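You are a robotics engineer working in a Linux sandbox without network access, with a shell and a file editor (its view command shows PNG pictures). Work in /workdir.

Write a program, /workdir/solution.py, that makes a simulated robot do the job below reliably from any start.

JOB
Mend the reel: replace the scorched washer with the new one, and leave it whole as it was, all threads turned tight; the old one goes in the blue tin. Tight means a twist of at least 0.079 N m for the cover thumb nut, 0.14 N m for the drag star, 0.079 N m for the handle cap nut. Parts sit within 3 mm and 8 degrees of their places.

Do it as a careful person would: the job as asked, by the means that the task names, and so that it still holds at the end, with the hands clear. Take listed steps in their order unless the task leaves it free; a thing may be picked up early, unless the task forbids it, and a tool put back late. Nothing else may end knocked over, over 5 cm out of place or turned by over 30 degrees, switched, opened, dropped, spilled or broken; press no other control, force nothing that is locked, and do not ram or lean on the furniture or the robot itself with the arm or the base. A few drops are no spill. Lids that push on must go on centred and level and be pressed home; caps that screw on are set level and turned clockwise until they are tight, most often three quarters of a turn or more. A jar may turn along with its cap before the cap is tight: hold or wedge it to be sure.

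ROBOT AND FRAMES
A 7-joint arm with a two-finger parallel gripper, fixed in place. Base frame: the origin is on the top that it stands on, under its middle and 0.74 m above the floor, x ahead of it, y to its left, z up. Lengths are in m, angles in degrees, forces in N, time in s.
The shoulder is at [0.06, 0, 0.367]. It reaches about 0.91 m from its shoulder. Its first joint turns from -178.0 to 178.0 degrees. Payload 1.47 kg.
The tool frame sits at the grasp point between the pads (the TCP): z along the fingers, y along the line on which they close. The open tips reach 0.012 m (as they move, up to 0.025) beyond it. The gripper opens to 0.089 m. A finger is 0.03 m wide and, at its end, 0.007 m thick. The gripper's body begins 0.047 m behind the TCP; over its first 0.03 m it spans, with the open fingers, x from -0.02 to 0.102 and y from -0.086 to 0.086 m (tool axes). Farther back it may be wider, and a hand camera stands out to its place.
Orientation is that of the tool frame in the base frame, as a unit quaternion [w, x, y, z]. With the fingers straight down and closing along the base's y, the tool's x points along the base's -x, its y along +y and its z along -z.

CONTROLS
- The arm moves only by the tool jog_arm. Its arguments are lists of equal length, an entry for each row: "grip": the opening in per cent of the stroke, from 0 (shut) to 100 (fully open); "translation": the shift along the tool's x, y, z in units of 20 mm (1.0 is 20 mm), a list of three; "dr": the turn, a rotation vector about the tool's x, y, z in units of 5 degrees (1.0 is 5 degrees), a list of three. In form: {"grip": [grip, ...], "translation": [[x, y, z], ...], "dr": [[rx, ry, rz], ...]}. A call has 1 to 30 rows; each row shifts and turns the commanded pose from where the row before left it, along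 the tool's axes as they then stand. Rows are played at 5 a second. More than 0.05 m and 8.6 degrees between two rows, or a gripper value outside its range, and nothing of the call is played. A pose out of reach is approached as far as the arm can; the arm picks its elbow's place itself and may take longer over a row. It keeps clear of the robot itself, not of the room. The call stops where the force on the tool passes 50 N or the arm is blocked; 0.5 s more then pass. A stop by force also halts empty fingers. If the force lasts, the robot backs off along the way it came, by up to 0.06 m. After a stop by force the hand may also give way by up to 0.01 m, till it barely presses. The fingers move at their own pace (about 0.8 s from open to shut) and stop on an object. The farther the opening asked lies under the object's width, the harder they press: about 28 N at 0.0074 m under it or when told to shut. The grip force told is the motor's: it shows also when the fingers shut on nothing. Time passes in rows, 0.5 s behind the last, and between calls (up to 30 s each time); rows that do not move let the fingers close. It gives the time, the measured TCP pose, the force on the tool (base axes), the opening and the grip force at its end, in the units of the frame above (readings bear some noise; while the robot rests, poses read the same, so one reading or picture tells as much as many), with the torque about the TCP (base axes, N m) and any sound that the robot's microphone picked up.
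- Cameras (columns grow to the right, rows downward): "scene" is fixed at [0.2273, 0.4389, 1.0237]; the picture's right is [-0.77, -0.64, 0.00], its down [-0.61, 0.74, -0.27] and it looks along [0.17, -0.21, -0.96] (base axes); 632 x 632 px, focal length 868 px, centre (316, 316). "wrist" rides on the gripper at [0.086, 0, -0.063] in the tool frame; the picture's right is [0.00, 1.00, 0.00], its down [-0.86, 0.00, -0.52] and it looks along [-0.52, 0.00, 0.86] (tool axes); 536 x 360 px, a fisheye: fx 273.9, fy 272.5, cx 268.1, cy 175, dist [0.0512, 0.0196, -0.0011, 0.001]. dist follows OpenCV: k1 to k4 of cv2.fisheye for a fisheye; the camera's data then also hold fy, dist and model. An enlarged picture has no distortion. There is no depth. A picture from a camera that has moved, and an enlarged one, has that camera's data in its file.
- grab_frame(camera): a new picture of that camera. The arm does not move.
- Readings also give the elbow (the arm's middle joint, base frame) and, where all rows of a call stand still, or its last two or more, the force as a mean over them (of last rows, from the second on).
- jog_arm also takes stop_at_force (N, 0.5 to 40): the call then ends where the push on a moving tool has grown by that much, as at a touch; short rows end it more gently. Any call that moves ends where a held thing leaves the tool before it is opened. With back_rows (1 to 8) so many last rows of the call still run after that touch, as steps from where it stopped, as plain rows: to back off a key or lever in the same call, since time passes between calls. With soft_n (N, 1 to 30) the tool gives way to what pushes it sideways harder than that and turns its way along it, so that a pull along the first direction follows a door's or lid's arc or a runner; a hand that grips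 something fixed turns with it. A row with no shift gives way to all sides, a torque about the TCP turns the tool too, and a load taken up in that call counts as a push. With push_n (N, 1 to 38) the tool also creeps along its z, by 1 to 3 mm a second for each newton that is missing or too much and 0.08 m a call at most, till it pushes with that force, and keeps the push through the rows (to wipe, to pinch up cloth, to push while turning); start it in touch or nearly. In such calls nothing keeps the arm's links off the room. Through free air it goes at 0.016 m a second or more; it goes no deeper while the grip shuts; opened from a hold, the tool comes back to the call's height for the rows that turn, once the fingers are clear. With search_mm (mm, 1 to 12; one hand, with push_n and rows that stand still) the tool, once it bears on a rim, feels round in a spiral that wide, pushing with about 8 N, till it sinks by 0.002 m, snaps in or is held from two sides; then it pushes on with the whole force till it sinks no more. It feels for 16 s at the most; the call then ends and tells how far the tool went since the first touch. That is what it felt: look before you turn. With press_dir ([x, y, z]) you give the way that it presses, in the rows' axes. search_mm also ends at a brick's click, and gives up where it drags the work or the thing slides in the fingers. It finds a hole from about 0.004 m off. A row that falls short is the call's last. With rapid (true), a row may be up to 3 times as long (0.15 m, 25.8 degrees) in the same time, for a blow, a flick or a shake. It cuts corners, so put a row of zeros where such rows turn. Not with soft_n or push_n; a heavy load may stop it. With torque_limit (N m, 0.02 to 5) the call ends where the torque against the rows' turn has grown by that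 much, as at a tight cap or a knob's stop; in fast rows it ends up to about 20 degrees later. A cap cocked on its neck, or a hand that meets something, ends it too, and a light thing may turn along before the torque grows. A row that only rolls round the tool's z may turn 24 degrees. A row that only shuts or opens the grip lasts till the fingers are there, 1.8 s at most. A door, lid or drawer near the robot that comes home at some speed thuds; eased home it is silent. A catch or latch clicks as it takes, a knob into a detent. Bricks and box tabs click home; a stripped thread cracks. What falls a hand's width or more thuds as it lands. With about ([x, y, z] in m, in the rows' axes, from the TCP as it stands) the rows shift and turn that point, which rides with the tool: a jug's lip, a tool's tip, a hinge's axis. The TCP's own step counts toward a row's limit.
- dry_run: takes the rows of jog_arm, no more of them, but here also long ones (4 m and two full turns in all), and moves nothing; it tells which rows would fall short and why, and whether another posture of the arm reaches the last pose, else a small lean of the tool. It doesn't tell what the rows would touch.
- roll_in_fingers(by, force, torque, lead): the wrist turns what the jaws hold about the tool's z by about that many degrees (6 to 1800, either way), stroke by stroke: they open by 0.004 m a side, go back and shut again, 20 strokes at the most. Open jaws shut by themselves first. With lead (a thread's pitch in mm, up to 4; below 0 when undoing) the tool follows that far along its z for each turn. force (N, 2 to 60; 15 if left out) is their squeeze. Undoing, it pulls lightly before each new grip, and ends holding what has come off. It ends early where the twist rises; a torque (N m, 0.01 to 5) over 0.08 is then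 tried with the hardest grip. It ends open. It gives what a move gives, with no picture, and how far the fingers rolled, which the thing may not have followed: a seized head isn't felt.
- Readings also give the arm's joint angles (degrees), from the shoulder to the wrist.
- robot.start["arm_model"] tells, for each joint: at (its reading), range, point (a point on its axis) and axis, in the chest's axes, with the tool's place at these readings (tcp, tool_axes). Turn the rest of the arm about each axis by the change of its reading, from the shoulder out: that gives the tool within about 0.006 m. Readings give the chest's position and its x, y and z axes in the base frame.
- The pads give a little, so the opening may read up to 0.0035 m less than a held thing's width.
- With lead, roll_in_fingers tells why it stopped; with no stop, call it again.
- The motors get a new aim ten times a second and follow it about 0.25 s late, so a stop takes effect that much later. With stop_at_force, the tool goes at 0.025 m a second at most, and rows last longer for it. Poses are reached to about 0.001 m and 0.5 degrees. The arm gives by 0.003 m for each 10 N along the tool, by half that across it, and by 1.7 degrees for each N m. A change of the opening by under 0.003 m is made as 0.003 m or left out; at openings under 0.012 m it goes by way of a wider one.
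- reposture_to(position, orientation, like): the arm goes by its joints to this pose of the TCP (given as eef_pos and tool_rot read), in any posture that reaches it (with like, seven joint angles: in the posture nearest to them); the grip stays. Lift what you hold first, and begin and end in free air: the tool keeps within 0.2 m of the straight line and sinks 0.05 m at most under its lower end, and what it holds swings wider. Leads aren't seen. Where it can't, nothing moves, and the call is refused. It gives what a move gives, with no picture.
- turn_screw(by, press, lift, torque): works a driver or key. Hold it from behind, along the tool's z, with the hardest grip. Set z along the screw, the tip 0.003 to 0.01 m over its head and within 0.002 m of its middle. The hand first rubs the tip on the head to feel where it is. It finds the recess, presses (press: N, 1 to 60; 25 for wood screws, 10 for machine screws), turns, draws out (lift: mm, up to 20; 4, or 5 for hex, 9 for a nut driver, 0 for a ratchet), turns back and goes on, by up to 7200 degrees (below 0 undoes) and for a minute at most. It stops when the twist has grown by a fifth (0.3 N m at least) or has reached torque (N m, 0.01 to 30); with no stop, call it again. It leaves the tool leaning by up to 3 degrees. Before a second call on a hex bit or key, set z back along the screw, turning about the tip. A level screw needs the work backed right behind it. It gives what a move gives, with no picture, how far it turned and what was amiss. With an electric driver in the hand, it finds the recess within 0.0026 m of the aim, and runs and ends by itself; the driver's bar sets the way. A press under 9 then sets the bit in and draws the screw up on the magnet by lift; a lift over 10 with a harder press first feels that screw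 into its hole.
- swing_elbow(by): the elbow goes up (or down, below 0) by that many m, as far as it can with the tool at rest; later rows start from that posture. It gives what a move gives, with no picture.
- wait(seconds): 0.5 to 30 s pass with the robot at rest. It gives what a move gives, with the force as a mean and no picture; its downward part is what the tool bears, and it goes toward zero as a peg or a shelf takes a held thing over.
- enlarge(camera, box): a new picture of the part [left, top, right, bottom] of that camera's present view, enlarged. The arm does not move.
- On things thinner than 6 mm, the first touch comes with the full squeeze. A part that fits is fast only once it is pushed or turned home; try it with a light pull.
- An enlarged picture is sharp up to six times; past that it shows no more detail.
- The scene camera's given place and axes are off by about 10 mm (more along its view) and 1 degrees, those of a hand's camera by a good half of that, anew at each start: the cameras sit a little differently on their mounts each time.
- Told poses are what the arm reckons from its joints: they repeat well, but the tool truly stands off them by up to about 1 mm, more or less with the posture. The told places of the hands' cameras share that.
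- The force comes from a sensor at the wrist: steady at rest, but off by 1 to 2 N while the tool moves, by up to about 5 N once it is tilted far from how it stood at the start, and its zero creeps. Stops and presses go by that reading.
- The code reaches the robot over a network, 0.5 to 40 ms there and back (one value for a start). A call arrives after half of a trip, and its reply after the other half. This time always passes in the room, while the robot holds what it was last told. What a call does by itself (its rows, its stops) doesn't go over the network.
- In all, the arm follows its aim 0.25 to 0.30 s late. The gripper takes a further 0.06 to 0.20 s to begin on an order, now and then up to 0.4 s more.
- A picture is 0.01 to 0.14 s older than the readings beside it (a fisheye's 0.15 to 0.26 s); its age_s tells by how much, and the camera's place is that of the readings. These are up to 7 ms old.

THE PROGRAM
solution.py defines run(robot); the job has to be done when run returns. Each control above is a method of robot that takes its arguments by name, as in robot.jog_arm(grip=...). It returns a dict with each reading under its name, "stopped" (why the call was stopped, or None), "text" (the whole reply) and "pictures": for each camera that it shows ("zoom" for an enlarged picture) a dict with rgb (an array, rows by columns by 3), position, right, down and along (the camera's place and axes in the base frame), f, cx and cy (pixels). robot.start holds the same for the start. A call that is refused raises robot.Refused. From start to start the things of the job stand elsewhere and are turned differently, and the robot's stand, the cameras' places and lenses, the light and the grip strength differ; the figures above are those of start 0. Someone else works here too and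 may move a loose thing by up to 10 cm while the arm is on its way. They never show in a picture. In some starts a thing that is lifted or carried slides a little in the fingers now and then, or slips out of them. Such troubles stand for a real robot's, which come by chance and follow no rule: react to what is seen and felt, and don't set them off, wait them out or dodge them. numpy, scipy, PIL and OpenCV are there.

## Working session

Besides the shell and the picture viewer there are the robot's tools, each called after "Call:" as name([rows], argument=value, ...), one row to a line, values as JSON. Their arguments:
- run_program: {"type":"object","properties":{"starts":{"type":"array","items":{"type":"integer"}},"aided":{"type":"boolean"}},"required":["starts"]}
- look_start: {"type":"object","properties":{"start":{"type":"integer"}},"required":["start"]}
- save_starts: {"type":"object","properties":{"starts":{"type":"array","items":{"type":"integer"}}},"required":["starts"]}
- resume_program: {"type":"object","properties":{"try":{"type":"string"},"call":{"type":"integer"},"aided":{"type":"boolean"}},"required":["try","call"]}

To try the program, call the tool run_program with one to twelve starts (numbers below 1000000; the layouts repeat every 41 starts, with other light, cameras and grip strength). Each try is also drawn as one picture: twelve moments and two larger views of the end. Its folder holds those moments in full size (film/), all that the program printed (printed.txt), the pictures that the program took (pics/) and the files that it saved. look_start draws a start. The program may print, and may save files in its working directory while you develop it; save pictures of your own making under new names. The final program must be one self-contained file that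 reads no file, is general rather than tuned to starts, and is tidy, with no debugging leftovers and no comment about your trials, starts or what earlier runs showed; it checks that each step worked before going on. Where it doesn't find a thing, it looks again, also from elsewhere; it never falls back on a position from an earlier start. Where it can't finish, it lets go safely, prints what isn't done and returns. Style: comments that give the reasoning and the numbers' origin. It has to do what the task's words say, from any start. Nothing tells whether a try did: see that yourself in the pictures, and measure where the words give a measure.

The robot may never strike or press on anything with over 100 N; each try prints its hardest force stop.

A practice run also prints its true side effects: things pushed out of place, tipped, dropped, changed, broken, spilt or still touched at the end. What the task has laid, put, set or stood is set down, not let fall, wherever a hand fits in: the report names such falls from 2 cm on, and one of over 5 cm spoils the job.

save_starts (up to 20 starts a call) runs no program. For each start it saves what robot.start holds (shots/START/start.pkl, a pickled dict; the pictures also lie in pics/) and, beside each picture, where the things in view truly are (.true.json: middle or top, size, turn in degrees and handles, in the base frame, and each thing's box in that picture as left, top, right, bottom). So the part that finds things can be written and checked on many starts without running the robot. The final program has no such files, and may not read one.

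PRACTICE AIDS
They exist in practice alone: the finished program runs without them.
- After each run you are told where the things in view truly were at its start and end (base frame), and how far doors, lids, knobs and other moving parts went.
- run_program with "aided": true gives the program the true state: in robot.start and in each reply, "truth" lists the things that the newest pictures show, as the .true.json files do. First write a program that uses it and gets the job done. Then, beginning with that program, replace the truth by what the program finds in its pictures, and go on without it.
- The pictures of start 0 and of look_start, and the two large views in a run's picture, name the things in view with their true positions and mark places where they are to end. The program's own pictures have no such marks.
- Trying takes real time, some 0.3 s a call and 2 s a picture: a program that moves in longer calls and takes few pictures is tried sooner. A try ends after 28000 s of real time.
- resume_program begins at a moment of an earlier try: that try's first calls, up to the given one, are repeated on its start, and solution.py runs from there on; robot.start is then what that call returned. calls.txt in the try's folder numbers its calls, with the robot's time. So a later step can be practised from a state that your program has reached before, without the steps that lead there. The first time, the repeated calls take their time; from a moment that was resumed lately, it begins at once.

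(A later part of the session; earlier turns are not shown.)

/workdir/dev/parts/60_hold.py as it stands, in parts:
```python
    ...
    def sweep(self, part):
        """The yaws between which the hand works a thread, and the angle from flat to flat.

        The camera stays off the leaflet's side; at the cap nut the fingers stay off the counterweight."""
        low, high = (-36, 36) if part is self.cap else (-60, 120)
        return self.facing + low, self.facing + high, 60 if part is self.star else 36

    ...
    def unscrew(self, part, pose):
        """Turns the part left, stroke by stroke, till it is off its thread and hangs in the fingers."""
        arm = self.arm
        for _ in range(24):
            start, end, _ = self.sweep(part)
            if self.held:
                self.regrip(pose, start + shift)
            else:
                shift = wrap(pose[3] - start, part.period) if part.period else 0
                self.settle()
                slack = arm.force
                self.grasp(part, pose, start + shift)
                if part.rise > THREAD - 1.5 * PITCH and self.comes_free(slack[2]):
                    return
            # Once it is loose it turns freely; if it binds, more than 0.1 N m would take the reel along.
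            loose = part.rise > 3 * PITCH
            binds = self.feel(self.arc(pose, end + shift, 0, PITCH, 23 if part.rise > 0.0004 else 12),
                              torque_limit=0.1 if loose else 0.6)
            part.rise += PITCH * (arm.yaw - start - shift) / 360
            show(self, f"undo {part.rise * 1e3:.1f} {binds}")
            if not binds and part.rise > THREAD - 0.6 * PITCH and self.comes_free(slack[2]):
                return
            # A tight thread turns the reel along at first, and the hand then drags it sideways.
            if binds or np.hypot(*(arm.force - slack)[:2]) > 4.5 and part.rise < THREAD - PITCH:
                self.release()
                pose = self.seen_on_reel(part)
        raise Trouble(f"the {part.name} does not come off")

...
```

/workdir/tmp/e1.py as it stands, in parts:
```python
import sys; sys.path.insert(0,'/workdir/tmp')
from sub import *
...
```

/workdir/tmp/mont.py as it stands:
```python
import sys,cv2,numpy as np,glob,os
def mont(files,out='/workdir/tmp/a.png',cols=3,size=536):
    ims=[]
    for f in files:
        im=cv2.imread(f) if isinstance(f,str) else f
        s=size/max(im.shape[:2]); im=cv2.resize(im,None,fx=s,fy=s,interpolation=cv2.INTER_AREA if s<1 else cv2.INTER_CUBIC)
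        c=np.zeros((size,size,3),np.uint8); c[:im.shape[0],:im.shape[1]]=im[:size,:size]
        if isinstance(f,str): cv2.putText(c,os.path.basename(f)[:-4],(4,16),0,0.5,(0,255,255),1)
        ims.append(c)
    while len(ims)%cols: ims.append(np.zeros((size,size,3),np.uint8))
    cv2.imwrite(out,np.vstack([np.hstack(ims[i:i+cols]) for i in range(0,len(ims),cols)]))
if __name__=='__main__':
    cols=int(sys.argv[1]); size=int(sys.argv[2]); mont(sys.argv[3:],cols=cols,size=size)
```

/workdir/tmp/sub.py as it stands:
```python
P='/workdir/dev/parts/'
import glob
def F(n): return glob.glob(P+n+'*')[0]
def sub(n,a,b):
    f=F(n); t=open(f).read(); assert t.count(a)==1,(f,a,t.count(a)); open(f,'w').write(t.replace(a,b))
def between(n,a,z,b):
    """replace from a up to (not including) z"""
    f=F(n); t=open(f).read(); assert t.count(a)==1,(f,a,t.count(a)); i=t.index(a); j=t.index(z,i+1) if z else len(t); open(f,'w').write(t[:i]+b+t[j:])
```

Call:
run_program(starts=[58,59,60,61,62,63,64,65,66,67,68,69])

```text
start 58: the program ran to its end; ended at 957 s after 470 calls; force stops 0; side effects: none; picture: runs/029_start58/film.png
truly, at the start (base frame, m): new washer middle [0.01, 0.39, 0.033], turned -90.0 degrees; reel side cover middle [0.125, 0.56, 0.103], turned -90.0 degrees; reel handle middle [0.125, 0.516, 0.159], turned -90.0 degrees; cover thumb nut middle [0.089, 0.582, 0.112], turned -90.0 degrees; cover thumb nut middle [0.161, 0.582, 0.112], turned -90.0 degrees; drag star middle [0.125, 0.533, 0.129], turned -90.0 degrees; handle cap nut middle [0.125, 0.533, 0.151], turned -90.0 degrees; tin top [0.01, 0.26, 0.022], turned -90.0 degrees; trolling reel frame middle [0.127, 0.56, 0.086], turned -90.0 degrees; reel project board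 middle [0.085, 0.56, 0.018], turned -90.0 degrees; blue tin middle [0.01, 0.26, 0.029], turned -90.0 degrees; reel leaflet middle [0.376, 0.484, 0.133], turned -95.0 degrees
truly, at the end (base frame, m): new washer middle [0.01, 0.39, 0.033], turned -90.0 degrees; reel side cover middle [0.124, 0.561, 0.103], turned -91.0 degrees; drag sleeve middle [0.266, 0.537, 0.007], turned 42.0 degrees; reel handle middle [-0.031, 0.493, 0.039], turned -90.0 degrees; cover thumb nut middle [0.044, 0.476, 0.025], turned -80.0 degrees; cover thumb nut middle [0.024, 0.516, 0.025], turned -81.0 degrees; drag star middle [-0.006, 0.581, 0.023], turned -91.0 degrees; handle cap nut middle [-0.001, 0.476, 0.025], turned -90.0 degrees; scorched washer middle [0.124, 0.534, 0.097], turned -90.0 degrees; tin top [0.01, 0.26, 0.022], turned -90.0 degrees; trolling reel frame middle [0.126, 0.561, 0.086], turned -90.0 degrees; reel project board middle [0.085, 0.56, 0.018], turned -90.0 degrees; reel leaflet middle [0.376, 0.484, 0.133], turned -95.0 degrees
the handle cap nut does not come off
the sleeve slipped out of the fingers
the sleeve was not found
the sleeve was not found
the sleeve was not found
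the cover slipped out of the fingers
the cover was not found
the cover was not found
the cover was not found
the cover was not found
the cover was not found
the cover was not found
FAILED Trouble('too many tries')

start 59: the program ran to its end; ended at 1515 s after 723 calls; force stops 0; side effects: none; picture: runs/029_start59/film.png
truly, at the start (base frame, m): new washer middle [0.269, -0.283, 0.033], turned 135.0 degrees; reel side cover middle [0.308, -0.484, 0.103], turned 135.0 degrees; reel handle middle [0.277, -0.453, 0.159], turned 135.0 degrees; cover thumb nut middle [0.349, -0.474, 0.112], turned 135.0 degrees; cover thumb nut middle [0.298, -0.525, 0.112], turned 135.0 degrees; drag star middle [0.289, -0.465, 0.129], turned 135.0 degrees; handle cap nut middle [0.289, -0.465, 0.151], turned 135.0 degrees; tin top [0.177, -0.191, 0.022], turned 135.0 degrees; trolling reel frame middle [0.306, -0.486, 0.086], turned 135.0 degrees; reel project board middle [0.336, -0.456, 0.018], turned 135.0 degrees; blue tin middle [0.177, -0.191, 0.029], turned 135.0 degrees; reel leaflet middle [0.109, -0.691, 0.133], turned 124.0 degrees
truly, at the end (base frame, m): reel side cover middle [0.309, -0.485, 0.103], turned 135.0 degrees; drag sleeve middle [0.289, -0.466, 0.112], turned 134.0 degrees; reel handle middle [0.276, -0.455, 0.159], turned 140.0 degrees; cover thumb nut middle [0.349, -0.475, 0.112], turned 129.0 degrees; cover thumb nut middle [0.298, -0.526, 0.112], turned 120.0 degrees; drag star middle [0.289, -0.466, 0.129], turned -45.0 degrees; handle cap nut middle [0.289, -0.466, 0.151], turned -100.0 degrees; scorched washer middle [0.178, -0.192, 0.025], turned 135.0 degrees; tin top [0.177, -0.191, 0.022], turned 135.0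 degrees; blue tin middle [0.177, -0.191, 0.029], turned 135.0 degrees; trolling reel frame middle [0.307, -0.486, 0.086], turned 135.0 degrees; reel project board middle [0.337, -0.456, 0.018], turned 135.0 degrees
the handle cap nut does not come off

start 60: the program ran to its end; ended at 1210 s after 578 calls; force stops 0; side effects: none; picture: runs/029_start60/film.png
truly, at the start (base frame, m): new washer middle [0.269, -0.283, 0.033], turned 135.0 degrees; reel side cover middle [0.308, -0.484, 0.103], turned 135.0 degrees; drag sleeve middle [0.289, -0.465, 0.112], turned 135.0 degrees; reel handle middle [0.277, -0.453, 0.159], turned 135.0 degrees; cover thumb nut middle [0.349, -0.474, 0.112], turned 135.0 degrees; cover thumb nut middle [0.298, -0.525, 0.112], turned 135.0 degrees; drag star middle [0.289, -0.465, 0.129], turned 135.0 degrees; handle cap nut middle [0.289, -0.465, 0.151], turned 135.0 degrees; tin top [0.177, -0.191, 0.022], turned 135.0 degrees; reel leaflet middle [0.169, -0.727, 0.133], turned 132.0 degrees; trolling reel frame middle [0.306, -0.486, 0.086], turned 135.0 degrees
truly, at the end (base frame, m): reel side cover middle [0.308, -0.484, 0.103], turned 136.0 degrees; drag sleeve middle [0.288, -0.466, 0.112], turned 136.0 degrees; reel handle middle [0.402, -0.359, 0.039], turned 135.0 degrees; cover thumb nut middle [0.348, -0.474, 0.112], turned 88.0 degrees; cover thumb nut middle [0.299, -0.526, 0.112], turned -24.0 degrees; drag star middle [0.395, -0.45, 0.027], turned -45.0 degrees; handle cap nut middle [0.341, -0.332, 0.025], turned -153.0 degrees; scorched washer middle [0.177, -0.192, 0.025], turned 135.0 degrees; tin top [0.177, -0.191, 0.022], turned 135.0 degrees; trolling reel frame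 middle [0.306, -0.486, 0.086], turned 136.0 degrees; reel project board middle [0.336, -0.456, 0.018], turned 135.0 degrees; blue tin middle [0.177, -0.191, 0.029], turned 135.0 degrees; reel leaflet middle [0.169, -0.727, 0.133], turned 132.0 degrees
the handle cap nut does not come off
the handle cap nut slipped out of the fingers
the drag star slipped out of the fingers
there is no room for the fingers round the drag star
there is no room for the fingers round the drag star
there is no room for the fingers round the drag star
there is no room for the fingers round the drag star
there is no room for the fingers round the drag star
there is no room for the fingers round the drag star
FAILED Trouble('too many tries')

start 61: the program ran to its end; ended at 1503 s after 704 calls; force stops 0; side effects: none; picture: runs/029_start61/film.png
truly, at the start (base frame, m): new washer middle [0.269, -0.283, 0.033], turned 135.0 degrees; reel side cover middle [0.308, -0.484, 0.103], turned 135.0 degrees; drag sleeve middle [0.288, -0.465, 0.112], turned 135.0 degrees; reel handle middle [0.277, -0.453, 0.159], turned 135.0 degrees; cover thumb nut middle [0.349, -0.474, 0.112], turned 135.0 degrees; cover thumb nut middle [0.298, -0.525, 0.112], turned 135.0 degrees; drag star middle [0.288, -0.465, 0.129], turned 135.0 degrees; handle cap nut middle [0.288, -0.465, 0.151], turned 135.0 degrees; tin top [0.177, -0.191, 0.022], turned 135.0 degrees; trolling reel frame middle [0.306, -0.486, 0.086], turned 135.0 degrees; blue tin middle [0.177, -0.191, 0.029], turned 135.0 degrees; reel project board middle [0.336, -0.456, 0.018], turned 135.0 degrees; reel leaflet middle [0.156, -0.716, 0.133], turned 129.0 degrees
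truly, at the end (base frame, m): reel side cover middle [0.308, -0.485, 0.103], turned 131.0 degrees; drag sleeve middle [0.29, -0.465, 0.112], turned 131.0 degrees; reel handle middle [0.278, -0.452, 0.159], turned 133.0 degrees; cover thumb nut middle [0.349, -0.478, 0.112], turned 118.0 degrees; cover thumb nut middle [0.295, -0.525, 0.112], turned 120.0 degrees; drag star middle [0.29, -0.464, 0.129], turned 131.0 degrees; handle cap nut middle [0.29, -0.464, 0.151], turned -28.0 degrees; scorched washer middle [0.179, -0.192, 0.025], turned 125.0 degrees; tin top [0.177, -0.191, 0.022], turned 135.0 degrees; blue tin middle [0.177, -0.191, 0.029], turned 135.0 degrees; trolling reel frame middle [0.306, -0.486, 0.086], turned 131.0 degrees; reel project board middle [0.337, -0.456, 0.018], turned 135.0 degrees
the handle cap nut does not come off

start 62: the program ran to its end; ended at 1481 s after 701 calls; force stops 0; side effects: none; picture: runs/029_start62/film.png
truly, at the start (base frame, m): new washer middle [0.269, -0.283, 0.033], turned 135.0 degrees; reel side cover middle [0.308, -0.484, 0.103], turned 135.0 degrees; drag sleeve middle [0.289, -0.465, 0.112], turned 135.0 degrees; reel handle middle [0.277, -0.453, 0.159], turned 135.0 degrees; cover thumb nut middle [0.349, -0.474, 0.112], turned 135.0 degrees; cover thumb nut middle [0.298, -0.525, 0.112], turned 135.0 degrees; drag star middle [0.289, -0.465, 0.129], turned 135.0 degrees; handle cap nut middle [0.289, -0.465, 0.151], turned 135.0 degrees; tin top [0.177, -0.191, 0.022], turned 135.0 degrees; trolling reel frame middle [0.306, -0.486, 0.086], turned 135.0 degrees; blue tin middle [0.177, -0.191, 0.029], turned 135.0 degrees; reel project board middle [0.336, -0.456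, 0.018], turned 135.0 degrees
truly, at the end (base frame, m): reel side cover middle [0.308, -0.485, 0.102], turned 129.0 degrees; reel handle middle [0.28, -0.452, 0.159], turned 129.0 degrees; cover thumb nut middle [0.349, -0.48, 0.112], turned 114.0 degrees; cover thumb nut middle [0.294, -0.526, 0.112], turned 121.0 degrees; drag star middle [0.291, -0.465, 0.129], turned -51.0 degrees; handle cap nut middle [0.291, -0.465, 0.151], turned -72.0 degrees; scorched washer middle [0.177, -0.193, 0.025], turned 135.0 degrees; tin top [0.177, -0.192, 0.022], turned 135.0 degrees; blue tin middle [0.177, -0.192, 0.029], turned 135.0 degrees; trolling reel frame middle [0.306, -0.487, 0.086], turned 129.0 degrees; reel project board middle [0.336, -0.457, 0.018], turned 135.0 degrees
the handle cap nut does not come off

start 63: the program ran to its end; ended at 1531 s after 732 calls; force stops 0; side effects: none; picture: runs/029_start63/film.png
truly, at the start (base frame, m): new washer middle [0.269, -0.283, 0.033], turned 135.0 degrees; reel side cover middle [0.308, -0.484, 0.103], turned 135.0 degrees; drag sleeve middle [0.289, -0.465, 0.112], turned 135.0 degrees; reel handle middle [0.277, -0.453, 0.159], turned 135.0 degrees; cover thumb nut middle [0.349, -0.474, 0.112], turned 135.0 degrees; cover thumb nut middle [0.298, -0.525, 0.112], turned 135.0 degrees; drag star middle [0.289, -0.465, 0.129], turned 135.0 degrees; handle cap nut middle [0.289, -0.465, 0.151], turned 135.0 degrees; tin top [0.177, -0.191, 0.022], turned 135.0 degrees; trolling reel frame middle [0.306, -0.486, 0.086], turned 135.0 degrees; reel leaflet middle [0.143, -0.661, 0.133], turned 136.0 degrees; reel project board middle [0.336, -0.456, 0.018], turned 135.0 degrees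; blue tin middle [0.177, -0.191, 0.029], turned 135.0 degrees
truly, at the end (base frame, m): reel side cover middle [0.307, -0.484, 0.103], turned 127.0 degrees; drag sleeve middle [0.29, -0.463, 0.112], turned 126.0 degrees; reel handle middle [0.28, -0.449, 0.159], turned 127.0 degrees; cover thumb nut middle [0.349, -0.479, 0.112], turned 128.0 degrees; cover thumb nut middle [0.292, -0.523, 0.112], turned -19.0 degrees; drag star middle [0.29, -0.462, 0.129], turned -53.0 degrees; handle cap nut middle [0.29, -0.462, 0.151], turned 29.0 degrees; scorched washer middle [0.178, -0.191, 0.025], turned 135.0 degrees; tin top [0.177, -0.191, 0.022], turned 135.0 degrees; blue tin middle [0.177, -0.191, 0.029], turned 135.0 degrees; trolling reel frame middle [0.305, -0.485, 0.086], turned 127.0 degrees; reel project board middle [0.336, -0.456, 0.018], turned 135.0 degrees
the handle cap nut does not come off
the sleeve is not down on its seat

start 64: the program ran to its end; ended at 1510 s after 718 calls; force stops 0; side effects: none; picture: runs/029_start64/film.png
truly, at the start (base frame, m): new washer middle [0.269, -0.283, 0.033], turned 135.0 degrees; reel side cover middle [0.308, -0.484, 0.103], turned 135.0 degrees; drag sleeve middle [0.289, -0.465, 0.112], turned 135.0 degrees; reel handle middle [0.277, -0.453, 0.159], turned 135.0 degrees; cover thumb nut middle [0.349, -0.474, 0.112], turned 135.0 degrees; cover thumb nut middle [0.298, -0.525, 0.112], turned 135.0 degrees; drag star middle [0.289, -0.465, 0.129], turned 135.0 degrees; handle cap nut middle [0.289, -0.465, 0.151], turned 135.0 degrees; tin top [0.177, -0.191, 0.022], turned 135.0 degrees; reel leaflet middle [0.12, -0.681, 0.133], turned 139.0 degrees; trolling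 reel frame middle [0.306, -0.486, 0.086], turned 135.0 degrees; reel project board middle [0.336, -0.456, 0.018], turned 135.0 degrees; blue tin middle [0.177, -0.191, 0.029], turned 135.0 degrees
truly, at the end (base frame, m): reel side cover middle [0.308, -0.485, 0.103], turned 134.0 degrees; reel handle middle [0.277, -0.453, 0.159], turned 134.0 degrees; cover thumb nut middle [0.349, -0.475, 0.112], turned 122.0 degrees; cover thumb nut middle [0.297, -0.525, 0.112], turned 123.0 degrees; drag star middle [0.289, -0.465, 0.129], turned -44.0 degrees; handle cap nut middle [0.289, -0.465, 0.151], turned 43.0 degrees; scorched washer middle [0.178, -0.19, 0.025], turned 135.0 degrees; tin top [0.177, -0.191, 0.022], turned 135.0 degrees; blue tin middle [0.177, -0.191, 0.029], turned 135.0 degrees; trolling reel frame middle [0.306, -0.486, 0.086], turned 134.0 degrees; reel project board middle [0.336, -0.456, 0.018], turned 135.0 degrees
the handle cap nut does not come off

start 65: the program ran to its end; ended at 1526 s after 714 calls; force stops 0; side effects: none; picture: runs/029_start65/film.png
truly, at the start (base frame, m): new washer middle [0.283, 0.269, 0.033], turned -135.0 degrees; reel side cover middle [0.484, 0.307, 0.103], turned -135.0 degrees; drag sleeve middle [0.465, 0.288, 0.112], turned -135.0 degrees; reel handle middle [0.453, 0.276, 0.159], turned -135.0 degrees; cover thumb nut middle [0.475, 0.348, 0.112], turned -135.0 degrees; cover thumb nut middle [0.525, 0.298, 0.112], turned -135.0 degrees; drag star middle [0.465, 0.288, 0.129], turned -135.0 degrees; handle cap nut middle [0.465, 0.288, 0.151], turned -135.0 degrees; tin top [0.191, 0.177, 0.022], turned -135.0 degrees; blue fishing t-shirt middle [0.28, -0.222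, 0.035], its own corners (two of the hem, then the upper outer ends) [[0.34, -0.168, 0.002], [0.299, -0.235, 0.001], [0.199, -0.164, 0.001], [0.375, -0.231, 0.003]], the middle of its top edge [0.178, -0.25, 0.002], 17% lying open; reel leaflet middle [0.742, 0.175, 0.133], turned -134.0 degrees; trolling reel frame middle [0.486, 0.306, 0.086], turned -135.0 degrees; blue tin middle [0.191, 0.177, 0.029], turned -135.0 degrees
truly, at the end (base frame, m): reel side cover middle [0.485, 0.307, 0.103], turned -134.0 degrees; reel handle middle [0.455, 0.275, 0.159], turned -134.0 degrees; cover thumb nut middle [0.474, 0.348, 0.112], turned -142.0 degrees; cover thumb nut middle [0.526, 0.298, 0.112], turned -143.0 degrees; drag star middle [0.466, 0.287, 0.129], turned 45.0 degrees; handle cap nut middle [0.466, 0.287, 0.151], turned -10.0 degrees; scorched washer middle [0.193, 0.177, 0.025], turned -135.0 degrees; tin top [0.191, 0.177, 0.022], turned -135.0 degrees; blue tin middle [0.191, 0.177, 0.029], turned -135.0 degrees; trolling reel frame middle [0.486, 0.305, 0.086], turned -134.0 degrees; reel project board middle [0.456, 0.336, 0.018], turned -135.0 degrees
the handle cap nut does not come off

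start 66: the program ran to its end; ended at 1497 s after 697 calls; force stops 0; side effects: none; picture: runs/029_start66/film.png
truly, at the start (base frame, m): new washer middle [0.283, 0.269, 0.033], turned -135.0 degrees; reel side cover middle [0.484, 0.307, 0.103], turned -135.0 degrees; drag sleeve middle [0.465, 0.288, 0.112], turned -135.0 degrees; reel handle middle [0.453, 0.276, 0.159], turned -135.0 degrees; cover thumb nut middle [0.475, 0.348, 0.112], turned -135.0 degrees; cover thumb nut middle [0.525, 0.298, 0.112], turned -135.0 degrees; drag star middle [0.465, 0.288, 0.129], turned -135.0 degrees; handle cap nut middle [0.465, 0.288, 0.151], turned -135.0 degrees; tin top [0.191, 0.177, 0.022], turned -135.0 degrees; reel leaflet middle [0.624, 0.061, 0.133], turned -137.0 degrees; trolling reel frame middle [0.486, 0.306, 0.086], turned -135.0 degrees; blue tin middle [0.191, 0.177, 0.029], turned -135.0 degrees
truly, at the end (base frame, m): reel side cover middle [0.485, 0.308, 0.103], turned -135.0 degrees; drag sleeve middle [0.466, 0.288, 0.112], turned -135.0 degrees; reel handle middle [0.455, 0.276, 0.159], turned -134.0 degrees; cover thumb nut middle [0.475, 0.348, 0.112], turned -148.0 degrees; cover thumb nut middle [0.526, 0.297, 0.112], turned -146.0 degrees; drag star middle [0.466, 0.288, 0.129], turned 45.0 degrees; handle cap nut middle [0.466, 0.288, 0.151], turned -10.0 degrees; scorched washer middle [0.192, 0.177, 0.025], turned -135.0 degrees; tin top [0.191, 0.177, 0.022], turned -135.0 degrees; blue tin middle [0.191, 0.177, 0.029], turned -135.0 degrees; trolling reel frame middle [0.487, 0.306, 0.086], turned -135.0 degrees; reel project board middle [0.456, 0.336, 0.018], turned -135.0 degrees
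the handle cap nut does not come off

start 67: the program ran to its end; ended at 1330 s after 632 calls; force stops 0; side effects: none; picture: runs/029_start67/film.png
truly, at the start (base frame, m): new washer middle [0.283, 0.269, 0.033], turned -135.0 degrees; reel side cover middle [0.484, 0.308, 0.103], turned -135.0 degrees; drag sleeve middle [0.465, 0.288, 0.112], turned -135.0 degrees; reel handle middle [0.453, 0.277, 0.159], turned -135.0 degrees; cover thumb nut middle [0.474, 0.349, 0.112], turned -135.0 degrees; cover thumb nut middle [0.525, 0.298, 0.112], turned -135.0 degrees; drag star middle [0.465, 0.288, 0.129], turned -135.0 degrees; handle cap nut middle [0.465, 0.288, 0.151], turned -135.0 degrees; tin top [0.191, 0.177, 0.022], turned -135.0 degrees; blue tin middle [0.191, 0.177, 0.029], turned -135.0 degrees; trolling reel frame middle [0.486, 0.306, 0.086], turned -135.0 degrees; reel project board middle [0.456, 0.336, 0.018], turned -135.0 degrees
truly, at the end (base frame, m): reel side cover middle [0.485, 0.308, 0.102], turned -136.0 degrees; reel handle middle [0.328, 0.37, 0.039], turned -135.0 degrees; cover thumb nut middle [0.526, 0.296, 0.112], turned -147.0 degrees; drag star middle [0.409, 0.46, 0.023], turned -173.0 degrees; handle cap nut middle [0.337, 0.336, 0.025], turned 9.0 degrees; scorched washer middle [0.192, 0.178, 0.025], turned -135.0 degrees; tin top [0.191, 0.177, 0.022], turned -135.0 degrees; reel project board middle [0.456, 0.336, 0.018], turned -135.0 degrees; trolling reel frame middle [0.487, 0.306, 0.086], turned -137.0 degrees; blue tin middle [0.191, 0.177, 0.029], turned -135.0 degrees; reel leaflet middle [0.629, 0.092, 0.133], turned -126.0 degrees
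the handle cap nut does not come off
the drag star slipped out of the fingers
the cover slipped out of the fingers
the drag star is no longer where it was
the drag star is no longer where it was
the drag star is no longer where it was
the drag star is no longer where it was
the drag star is no longer where it was
the drag star is no longer where it was
the drag star is no longer where it was
FAILED Trouble('too many tries')

start 68: the program ran to its end; ended at 1667 s after 826 calls; force stops 0; side effects: none; picture: runs/029_start68/film.png
truly, at the start (base frame, m): new washer middle [0.269, -0.283, 0.033], turned 135.0 degrees; reel side cover middle [0.308, -0.484, 0.103], turned 135.0 degrees; drag sleeve middle [0.289, -0.465, 0.112], turned 135.0 degrees; reel handle middle [0.277, -0.453, 0.159], turned 135.0 degrees; cover thumb nut middle [0.349, -0.474, 0.112], turned 135.0 degrees; cover thumb nut middle [0.298, -0.525, 0.112], turned 135.0 degrees; drag star middle [0.289, -0.465, 0.129], turned 135.0 degrees; handle cap nut middle [0.289, -0.465, 0.151], turned 135.0 degrees; tin top [0.177, -0.191, 0.022], turned 135.0 degrees; blue tin middle [0.177, -0.191, 0.029], turned 135.0 degrees; trolling reel frame middle [0.306, -0.486, 0.086], turned 135.0 degrees; reel project board middle [0.336, -0.456, 0.018], turned 135.0 degrees
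truly, at the end (base frame, m): reel side cover middle [0.309, -0.483, 0.103], turned 118.0 degrees; drag sleeve middle [0.296, -0.46, 0.112], turned 119.0 degrees; reel handle middle [0.288, -0.445, 0.159], turned 118.0 degrees; cover thumb nut middle [0.351, -0.486, 0.112], turned 110.0 degrees; cover thumb nut middle [0.287, -0.52, 0.112], turned -6.0 degrees; drag star middle [0.296, -0.46, 0.129], turned 119.0 degrees; handle cap nut middle [0.296, -0.46, 0.151], turned -88.0 degrees; scorched washer middle [0.178, -0.191, 0.025], turned 137.0 degrees; tin top [0.178, -0.191, 0.022], turned 135.0 degrees; blue tin middle [0.178, -0.191, 0.029], turned 135.0 degrees; trolling reel frame middle [0.307, -0.484, 0.086], turned 118.0 degrees; reel project board middle [0.337, -0.456, 0.018], turned 135.0 degrees
the handle cap nut does not come off
the cover slipped out of the fingers
the scorched washer jams on its post
the cover is not down on its seat
the drag star slipped out of the fingers
the handle catches on its post

start 69: the program ran to its end; ended at 1480 s after 699 calls; force stops 0; side effects: none; picture: runs/029_start69/film.png
truly, at the start (base frame, m): new washer middle [0.248, 0.304, 0.033], turned -135.0 degrees; reel side cover middle [0.449, 0.343, 0.103], turned -135.0 degrees; reel handle middle [0.418, 0.312, 0.159], turned -135.0 degrees; cover thumb nut middle [0.439, 0.384, 0.112], turned -135.0 degrees; cover thumb nut middle [0.49, 0.333, 0.112], turned -135.0 degrees; drag star middle [0.43, 0.324, 0.129], turned -135.0 degrees; handle cap nut middle [0.43, 0.324, 0.151], turned -135.0 degrees; tin top [0.156, 0.212, 0.022], turned -135.0 degrees; blue tin middle [0.156, 0.212, 0.029], turned -135.0 degrees
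truly, at the end (base frame, m): reel side cover middle [0.448, 0.343, 0.103], turned -135.0 degrees; reel handle middle [0.416, 0.313, 0.159], turned -136.0 degrees; cover thumb nut middle [0.439, 0.384, 0.112], turned -147.0 degrees; cover thumb nut middle [0.489, 0.332, 0.112], turned -147.0 degrees; drag star middle [0.429, 0.324, 0.129], turned 44.0 degrees; handle cap nut middle [0.429, 0.324, 0.151], turned -82.0 degrees; scorched washer middle [0.162, 0.221, 0.025], turned -134.0 degrees; tin top [0.155, 0.212, 0.022], turned -135.0 degrees; blue tin middle [0.155, 0.212, 0.029], turned -135.0 degrees; trolling reel frame middle [0.449, 0.342, 0.086], turned -136.0 degrees; reel project board middle [0.42, 0.371, 0.018], turned -135.0 degrees
the handle cap nut does not come off
```

```bash
cd /workdir && sed -i 's/        for _ in range(24):\n            start, end/XX/' dev/parts/60_hold.py && python3 - <<'EOF'
import sys; sys.path.insert(0,'/workdir/tmp')
from sub import *
sub('60','''        for _ in range(24):
            start, end, _ = self.sweep(part)
''','''        start, end, _ = self.sweep(part)
        for _ in range(int(12 * 360 / (end - start))):
''')
EOF
for s in 58 60 67 68 63; do echo "--- $s"; grep -n -E "DROP|TROUBLE|sound" runs/029_start$s/log.txt | grep -v "does not come off" | cut -c1-210 | head -14; done
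```

```text
--- 58
114:!! sound c=191 heard: thud
115:  !! DROP sleeve at [ 0.17   0.074  0.16  -1.697] c=191 t=405 p=(167.8,79.7) tip=172.2 e=(0.0,0.0,0.0) yaw=-0.1 w=0.0 F=(0.2,-0.3,0.0) Tz=0.0 heard: thud | stopped in row 8: the held thing left the tool; th
117:  !! TROUBLE the sleeve slipped out of the fingers c=191 t=405 p=(167.8,79.7) tip=172.2 e=(0.0,0.0,0.0) yaw=-0.1 w=0.0 F=(0.2,-0.3,0.0) Tz=0.0 heard: thud | stopped in row 8: the held thing left the tool; t
143:  !! TROUBLE the sleeve was not found c=224 t=448 p=(281.7,194.9) tip=278.2 e=(0.3,-0.4,-0.8) yaw=-0.1 w=0.0 F=(0.4,-0.2,-0.2) Tz=0.0 
169:  !! TROUBLE the sleeve was not found c=257 t=495 p=(246.1,197.3) tip=278.4 e=(0.1,0.7,-0.6) yaw=0.1 w=0.0 F=(0.1,-0.3,-0.4) Tz=0.0 
195:  !! TROUBLE the sleeve was not found c=290 t=543 p=(281.5,194.7) tip=278.7 e=(0.2,-0.5,-0.3) yaw=-0.1 w=0.0 F=(0.2,-0.3,-0.1) Tz=0.0 
275:  !! DROP cover at [ 0.    -0.     0.101 -0.159] c=416 t=811 p=(0.1,0.1) tip=127.4 e=(0.0,0.0,0.0) yaw=-0.0 w=0.0 F=(-0.2,-0.6,-0.2) Tz=0.01 stopped in row 6: the held thing left the tool; the commanded pos
277:  !! TROUBLE the cover slipped out of the fingers c=416 t=811 p=(0.1,0.1) tip=127.4 e=(0.0,0.0,0.0) yaw=-0.0 w=0.0 F=(-0.2,-0.6,-0.2) Tz=0.01 stopped in row 6: the held thing left the tool; the commanded po
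291:  !! TROUBLE the cover was not found c=425 t=834 p=(-87.2,-9.4) tip=238.3 e=(-0.1,0.8,-0.2) yaw=-0.3 w=0.0 F=(-0.3,-0.3,-0.3) Tz=0.01 
305:  !! TROUBLE the cover was not found c=434 t=858 p=(-87.4,-10.5) tip=238.2 e=(-0.3,-0.4,-0.3) yaw=-0.2 w=0.0 F=(0.1,-0.7,-0.5) Tz=0.01 
319:  !! TROUBLE the cover was not found c=443 t=882 p=(-87.3,-10.3) tip=238.3 e=(-0.2,-0.2,-0.2) yaw=-0.2 w=0.0 F=(0.0,-0.5,-0.3) Tz=0.01 
333:  !! TROUBLE the cover was not found c=452 t=908 p=(-86.5,-9.5) tip=238.1 e=(0.6,0.6,-0.4) yaw=-0.3 w=0.0 F=(-0.3,-0.7,-0.5) Tz=0.01 
347:  !! TROUBLE the cover was not found c=461 t=932 p=(-87.0,-9.0) tip=238.2 e=(0.1,1.1,-0.3) yaw=-0.3 w=0.0 F=(0.0,-0.4,-0.6) Tz=0.01 
361:  !! TROUBLE the cover was not found c=470 t=957 p=(-87.4,-9.5) tip=238.0 e=(-0.3,0.6,-0.5) yaw=-0.5 w=0.0 F=(-0.3,-0.6,-0.4) Tz=0.01 
--- 60
65:!! sound c=108 heard: thud
66:  !! DROP handle cap nut at [ 0.085 -0.125  0.156 36.014] c=108 t=216 p=(88.0,-122.9) tip=160.5 e=(0.0,0.0,0.0) yaw=36.0 w=0.0 F=(0.2,-0.4,0.0) Tz=-0.01 heard: thud | stopped in row 11: the held thing left t
68:  !! TROUBLE the handle cap nut slipped out of the fingers c=108 t=216 p=(88.0,-122.9) tip=160.5 e=(0.0,0.0,0.0) yaw=36.0 w=0.0 F=(0.2,-0.4,0.0) Tz=-0.01 heard: thud | stopped in row 11: the held thing left 
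311:  !! DROP drag star at [ -0.006  -0.043   0.16  120.67 ] c=527 t=1145 p=(-5.9,-43.3) tip=161.9 e=(0.0,0.0,0.0) yaw=119.6 w=3.7 F=(-0.8,0.3,0.0) Tz=-0.01 stopped in row 11: the held thing left the tool; the 
313:  !! TROUBLE the drag star slipped out of the fingers c=527 t=1145 p=(-5.9,-43.3) tip=161.9 e=(0.0,0.0,0.0) yaw=119.6 w=3.7 F=(-0.8,0.3,0.0) Tz=-0.01 stopped in row 11: the held thing left the tool; the com
319:  !! TROUBLE there is no room for the fingers round the drag star c=536 t=1159 p=(19.0,-83.6) tip=174.9 e=(0.1,0.2,0.1) yaw=-0.1 w=0.0 F=(-0.6,-0.1,-0.1) Tz=-0.01 
324:  !! TROUBLE there is no room for the fingers round the drag star c=543 t=1168 p=(16.9,-83.7) tip=95.0 e=(-0.1,-0.0,0.2) yaw=0.1 w=0.0 F=(-0.6,0.2,0.2) Tz=-0.01 
329:  !! TROUBLE there is no room for the fingers round the drag star c=550 t=1179 p=(16.9,-84.2) tip=94.4 e=(-0.2,-0.2,-0.4) yaw=0.1 w=0.0 F=(-0.6,0.1,-0.4) Tz=-0.01 
334:  !! TROUBLE there is no room for the fingers round the drag star c=557 t=1189 p=(16.6,-84.7) tip=95.1 e=(-0.5,-0.7,0.3) yaw=0.1 w=0.0 F=(-0.1,0.0,0.2) Tz=-0.01 
339:  !! TROUBLE there is no room for the fingers round the drag star c=564 t=1199 p=(17.1,-84.1) tip=94.9 e=(-0.2,-0.2,0.1) yaw=0.2 w=0.0 F=(-0.4,0.1,-0.4) Tz=-0.01 
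344:  !! TROUBLE there is no room for the fingers round the drag star c=571 t=1209 p=(17.0,-84.2) tip=94.5 e=(-0.3,-0.6,-0.3) yaw=0.1 w=0.0 F=(-0.7,0.6,0.0) Tz=-0.01 
--- 67
109:!! sound c=183 heard: thud
110:  !! DROP drag star at [ -0.02   -0.13    0.16  119.502] c=183 t=386 p=(-21.4,-129.8) tip=161.0 e=(0.0,0.0,0.0) yaw=119.3 w=26.7 F=(-0.3,0.0,-0.2) Tz=-0.01 heard: thud | stopped in row 7: the held thing lef
112:  !! TROUBLE the drag star slipped out of the fingers c=183 t=386 p=(-21.4,-129.8) tip=161.0 e=(0.0,0.0,0.0) yaw=119.3 w=26.7 F=(-0.3,0.0,-0.2) Tz=-0.01 heard: thud | stopped in row 7: the held thing left t
228:  !! DROP cover at [0.15  0.001 0.034 1.286] c=379 t=785 p=(150.2,-4.1) tip=59.2 e=(0.0,0.0,0.0) yaw=-0.3 w=0.0 F=(-0.2,0.6,0.5) Tz=-0.01 stopped in row 1: the held thing left the tool; the commanded pose i
230:  !! TROUBLE the cover slipped out of the fingers c=379 t=785 p=(150.2,-4.1) tip=59.2 e=(0.0,0.0,0.0) yaw=-0.3 w=0.0 F=(-0.2,0.6,0.5) Tz=-0.01 stopped in row 1: the held thing left the tool; the commanded p
337:  !! TROUBLE the drag star is no longer where it was c=564 t=1190 p=(-48.4,-162.6) tip=37.6 e=(0.7,0.2,-0.1) yaw=144.3 w=64.4 F=(0.3,0.6,0.5) Tz=0.01 
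343:  !! TROUBLE the drag star is no longer where it was c=573 t=1213 p=(-48.4,-162.6) tip=38.1 e=(0.7,0.0,0.4) yaw=144.3 w=64.4 F=(0.2,0.8,0.4) Tz=0.0 
349:  !! TROUBLE the drag star is no longer where it was c=582 t=1236 p=(-48.2,-163.1) tip=37.8 e=(0.2,-0.5,0.1) yaw=144.6 w=64.4 F=(0.1,0.6,-0.1) Tz=0.0 
355:  !! TROUBLE the drag star is no longer where it was c=591 t=1259 p=(-48.3,-163.4) tip=38.6 e=(0.0,-0.8,0.9) yaw=144.6 w=64.4 F=(-0.1,0.6,0.2) Tz=-0.01 
361:  !! TROUBLE the drag star is no longer where it was c=600 t=1282 p=(-48.7,-163.4) tip=37.7 e=(-0.2,-0.4,-0.0) yaw=144.2 w=64.4 F=(0.3,0.3,0.2) Tz=0.01 
367:  !! TROUBLE the drag star is no longer where it was c=609 t=1306 p=(-48.9,-162.5) tip=38.4 e=(0.1,0.2,0.7) yaw=144.3 w=64.4 F=(0.3,0.4,0.1) Tz=0.0 
373:  !! TROUBLE the drag star is no longer where it was c=618 t=1330 p=(-47.9,-162.9) tip=37.6 e=(0.7,0.0,-0.1) yaw=144.4 w=64.4 F=(0.3,0.5,-0.1) Tz=0.0 
--- 68
188:  !! DROP cover at [ 0.15   0.     0.043 -0.261] c=318 t=679 p=(151.4,2.1) tip=69.6 e=(0.0,0.0,0.0) yaw=0.0 w=0.0 F=(-0.4,-0.3,0.8) Tz=0.01 stopped in row 4: the held thing left the tool; the commanded pose
190:  !! TROUBLE the cover slipped out of the fingers c=318 t=679 p=(151.4,2.1) tip=69.6 e=(0.0,0.0,0.0) yaw=0.0 w=0.0 F=(-0.4,-0.3,0.8) Tz=0.01 stopped in row 4: the held thing left the tool; the commanded pos
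202:  !! TROUBLE the scorched washer jams on its post c=341 t=715 p=(26.8,-0.7) tip=151.7 e=(-0.5,-0.0,0.2) yaw=-0.1 w=41.6 F=(-0.6,-0.6,0.1) Tz=0.01 
244:  !! TROUBLE the cover is not down on its seat c=416 t=853 p=(33.7,0.6) tip=206.1 e=(0.0,-0.8,0.3) yaw=0.4 w=30.1 F=(-0.8,-0.7,-0.1) Tz=0.02 
328:  !! DROP drag star at [ -0.02   -0.13    0.131 120.081] c=565 t=1186 p=(-17.0,-128.6) tip=132.8 e=(0.0,0.0,0.0) yaw=121.4 w=0.0 F=(-0.8,-0.4,-0.1) Tz=0.0 stopped in row 4: the held thing left the tool; the
330:  !! TROUBLE the drag star slipped out of the fingers c=565 t=1186 p=(-17.0,-128.6) tip=132.8 e=(0.0,0.0,0.0) yaw=121.4 w=0.0 F=(-0.8,-0.4,-0.1) Tz=0.0 stopped in row 4: the held thing left the tool; the co
391:  !! TROUBLE the handle catches on its post c=688 t=1425 p=(27.9,0.7) foot=140.1 e=(-0.0,-0.2,-0.0) yaw=0.1 w=14.7 F=(-0.7,-0.2,0.3) Tz=0.0 
--- 63
308:  !! TROUBLE the sleeve is not down on its seat c=532 t=1129 p=(92.3,-2.2) tip=167.0 e=(0.2,0.4,-0.5) yaw=0.2 w=22.7 F=(-0.0,-0.1,-0.3) Tz=0.0 
```

```bash
cd /workdir && python3 - <<'EOF'
import json,glob
n=0
for f in sorted(glob.glob('runs/028_start*/falls.jsonl')):
    for l in open(f):
        r=json.loads(l)
        if r['truth']:
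            t=r['truth'][0]
            if n<1 and t['tilt']>20: print(t); n+=1
            print(f.split('/')[1][4:],r['part'][:12],r['k'],r['n'],t['tilt'],t['foot_top_z'],r['calls'], end=' | ')
    print()
EOF
cat dev/lib.py; sed -n 1,12p runs/028_start12/calls.txt; ls runs/028_start12/pics | head -8; ls runs
```

```text
start0 handle cap n 1 5 0 [0.149, 0.162] [103, 105, 107, 109] | 
{'name': 'handle cap nut', 'centre': [0.266, -0.386, 0.026], 'size': [0.016, 0.015, 0.013], 'yaw': -133.0, 'tilt': 90, 'foot_top_z': [0.015, 0.036]}
start1 handle cap n 1 5 90 [0.015, 0.036] [108, 110, 112, 114] | start1 handle 2 5 82 [0.014, 0.043] [128, 130, 132, 134] | start1 drag star 1 4 27 [0.013, 0.052] [187, 189, 191, 193] | start1 sleeve 1 5 0 [0.106, 0.13] [207, 209, 211, 213] | 
start12 handle cap n 1 5 104 [0.016, 0.037] [110, 112, 114, 116] | start12 handle 4 5 0 [0.018, 0.06] [130, 132, 134, 136] | start12 drag star 0 4 0 [0.13, 0.14] [189, 191, 193, 195] | 
start13 handle cap n 2 5 0 [0.018, 0.031] [103, 105, 107, 109] | start13 handle 1 5 82 [0.014, 0.043] [123, 125, 127, 129] | start13 drag star 3 4 180 [0.018, 0.028] [180, 182, 184, 186] | start13 sleeve 2 5 0 [0.018, 0.042] [200, 202, 204, 206] | start13 cover thumb  1 6 0 [0.106, 0.119] [251, 253, 255, 257] | 
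start15 handle cap n 0 5 0 [0.149, 0.162] [112, 114, 116, 118] | start15 handle 2 5 82 [0.014, 0.043] [161, 163, 165, 167] | start15 drag star 2 4 180 [0.018, 0.028] [218, 220, 222, 224] | start15 sleeve 3 5 90 [0.016, 0.033] [238, 240, 242, 244] | start15 cover thumb  0 6 0 [0.111, 0.124] [291, 293, 295, 297] | start15 cover thumb  0 3 0 [0.111, 0.124] [385, 387, 389, 391] | start15 cover 1 8 43 [0.074, 0.194] [426, 428, 430, 432] | 
start2 handle cap n 2 5 0 [0.018, 0.031] [107, 109, 111, 113] | start2 handle 0 5 0 [0.138, 0.18] [127, 129, 131, 133] | start2 drag star 1 4 0 [0.018, 0.028] [214, 216, 218, 220] | start2 sleeve 3 5 0 [0.018, 0.042] [234, 236, 238, 240] | start2 cover thumb  2 6 0 [0.106, 0.119] [286, 288, 290, 292] | 
start3 handle cap n 1 5 0 [0.149, 0.162] [109, 111, 113, 115] | 
start34 handle cap n 3 5 0 [0.018, 0.031] [105, 107, 109, 111] | start34 handle 2 5 0 [0.018, 0.06] [125, 127, 129, 131] | start34 drag star 1 4 90 [0.094, 0.168] [183, 185, 187, 189] | 
start37 handle cap n 1 5 90 [0.103, 0.124] [104, 106, 108, 110] | 
start5 handle cap n 1 5 131 [0.014, 0.039] [106, 108, 110, 112] | start5 handle 2 5 0 [0.018, 0.06] [126, 128, 130, 132] | start5 drag star 2 5 162 [0.014, 0.047] [185, 187, 189, 191] | start5 sleeve 1 5 0 [0.1, 0.124] [205, 207, 209, 211] | 
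start7 handle cap n 2 5 0 [0.018, 0.031] [115, 117, 119, 121] | start7 handle 4 5 0 [0.018, 0.06] [135, 137, 139, 141] | start7 drag star 1 4 0 [0.13, 0.14] [189, 191, 193, 195] | 
start8 handle cap n 0 5 0 [0.149, 0.162] [107, 109, 111, 113] | start8 handle 2 5 82 [0.014, 0.043] [148, 150, 152, 154] | start8 drag star 1 4 161 [0.014, 0.047] [206, 208, 210, 212] | start8 sleeve 2 5 90 [0.016, 0.033] [226, 228, 230, 232] | start8 cover thumb  4 6 128 [0.014, 0.039] [277, 279, 281, 283] | start8 cover thumb  0 3 180 [0.106, 0.119] [358, 360, 362, 364] | 
import glob, json, os, sys, time
note=print
sys.path.insert(0,'/workdir/tmp'); import mk; exec(compile(mk.source(),'src','exec'))
np.set_printoptions(precision=3, suppress=True, linewidth=200)
sys.path.insert(0,'/workdir/tmp'); from mont import mont
def load(f):
    if not f.endswith('.png'): f=glob.glob(f+'*.png')[0]
    d=json.load(open(f[:-4]+'.json')); d={k:(np.array(v) if isinstance(v,list) else v) for k,v in d.items()}
    d['rgb']=cv2.imread(f)[...,::-1].copy(); d['file']=f; return d
def mnt(t,r): return np.r_[np.array(t)/1000,np.radians(r)]
CAL={13:mnt((-11.63,1.2,-7.4),(0.184,-0.087,-0.393)),15:mnt((-2.5,3.9,-10.8),(0.07,-0.07,-0.14)),8:mnt((-1.78,2.4,1.0),(0.15,0,0.65))}
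def draw(view,puts,others=(),scale=1,label=None):
    im=np.ascontiguousarray(view.picture['rgb'][...,::-1]); im=cv2.resize(im,None,fx=scale,fy=scale,interpolation=cv2.INTER_CUBIC)
    for put in (puts if isinstance(puts,list) else [puts]):
        s=put.seen(view,others)
        for u in view.pixels(put.points[s]): cv2.circle(im,tuple(int(x) for x in ((u+.5)*scale-.5)*16),12,(0,0,255),-1,cv2.LINE_AA,4)
    if label: cv2.putText(im,label,(4,16),0,0.5,(0,255,255),1)
    return im
def rzmap(views,centres,rs,zs):
    """mean radial edge strength of a ring for each r,z"""
    a=np.linspace(0,2*np.pi,90,endpoint=False); out=np.zeros((len(zs),len(rs)))
    for v,c in zip(views,centres):
        for i,z in enumerate(zs):
            P=np.stack([c[0]+rs[None]*np.cos(a)[:,None],c[1]+rs[None]*np.sin(a)[:,None],np.full((90,len(rs)),z)],-1)
            g=np.linalg.norm(np.gradient(v.sample(P),axis=1),axis=2)/((rs[1]-rs[0])/v.grain(np.r_[c[:2],z]))
            out[i]+=(np.sqrt(g)*v.shows(P)).mean(0)/len(views)
    return out
def peaks(m,rs,zs,n=5):
    from scipy.ndimage import maximum_filter
    k=np.argwhere((m==maximum_filter(m,size=(9,5)))); k=sorted(k,key=lambda t:-m[tuple(t)])[:n]
    return [(round(rs[j]*1e3,2),round(zs[i]*1e3,1),round(m[i,j],2)) for i,j in k]
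1 7.2 s reposture_to
2 7.7 s grab_frame
3 11.1 s jog_arm
4 11.6 s enlarge
5 21.3 s jog_arm
6 21.8 s enlarge
7 24.6 s jog_arm
8 25.2 s enlarge
9 30.7 s jog_arm
10 31.2 s enlarge
11 34.5 s jog_arm
12 35.0 s enlarge
000_scene.json
000_scene.png
000_wrist.json
000_wrist.png
003_wrist.json
003_wrist.png
005_zoom.json
005_zoom.png
002_start1
005_start39
006_start39
007_start39
008_start13
009_start13
010_start13
011_start0
011_start13
011_start15
011_start16
011_start24
011_start29
011_start37
011_start8
012_start13
012_start15
012_start16
012_start8
013_start13
014_start13
015_start13
016_start13
017_start13
017_start15
017_start16
017_start37
018_start13
018_start16
018_start37
019_start37
020_start16
021_start0
022_start0
022_start16
023_start0
023_start13
023_start8
024_start1
024_start34
024_start37
024_start8
025_start1
025_start8
026_start7
026_start8
027_start43
027_start44
027_start45
027_start46
027_start47
027_start48
027_start49
027_start57
028_start0
028_start1
028_start12
028_start13
028_start15
028_start2
028_start3
028_start34
028_start37
028_start5
028_start7
028_start8
029_start58
029_start59
029_start60
029_start61
029_start62
029_start63
029_start64
029_start65
029_start66
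029_start67
029_start68
029_start69
```

```bash
cd /workdir && sed -n 330,345p runs/029_start67/log.txt | cut -c1-200; python3 tmp/mont.py 4 400 $(ls runs/029_start67/pics/*.png | tail -2) $(ls runs/029_start60/pics/*.png | tail -2) $(ls runs/029_start58/pics/*.png | tail -2) runs/029_start58/film/11*.png runs/029_start60/film/11*.png
```

```text
  on reel 0.86 0.92 [-0.337  0.619  0.351  0.   ]
[saved s15 at call 556]
== 15 put on the drag star
reel 0.83 0.75 [-0.166  0.136  0.    -0.029]
  pinpoint 0.72 0.83 [0.26  0.427 0.    0.   ]
  pinpoint 0.79 0.59 [0.712 0.317 0.    0.118]
  between 0.58 0.56 [3.602 0.516 0.    0.152 0.477] | 0.58 [4.511 0.451 0.848]
  !! TROUBLE the drag star is no longer where it was c=564 t=1190 p=(-48.4,-162.6) tip=37.6 e=(0.7,0.2,-0.1) yaw=144.3 w=64.4 F=(0.3,0.6,0.5) Tz=0.01 
[saved c564 at call 564]
reel 0.84 0.75 [ 0.111 -0.234  0.    -0.028]
  pinpoint 0.73 0.87 [0.186 0.573 0.    0.   ]
  pinpoint 0.77 0.63 [-0.072  0.028  0.     0.251]
  between 0.57 0.57 [ 3.853  0.581  0.    -0.134  0.467] | 0.57 [4.527 0.545 0.584]
  !! TROUBLE the drag star is no longer where it was c=573 t=1213 p=(-48.4,-162.6) tip=38.1 e=(0.7,0.0,0.4) yaw=144.3 w=64.4 F=(0.2,0.8,0.4) Tz=0.0 
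[saved c573 at call 573]
reel 0.84 0.75 [-0.286  0.041  0.    -0.006]
```

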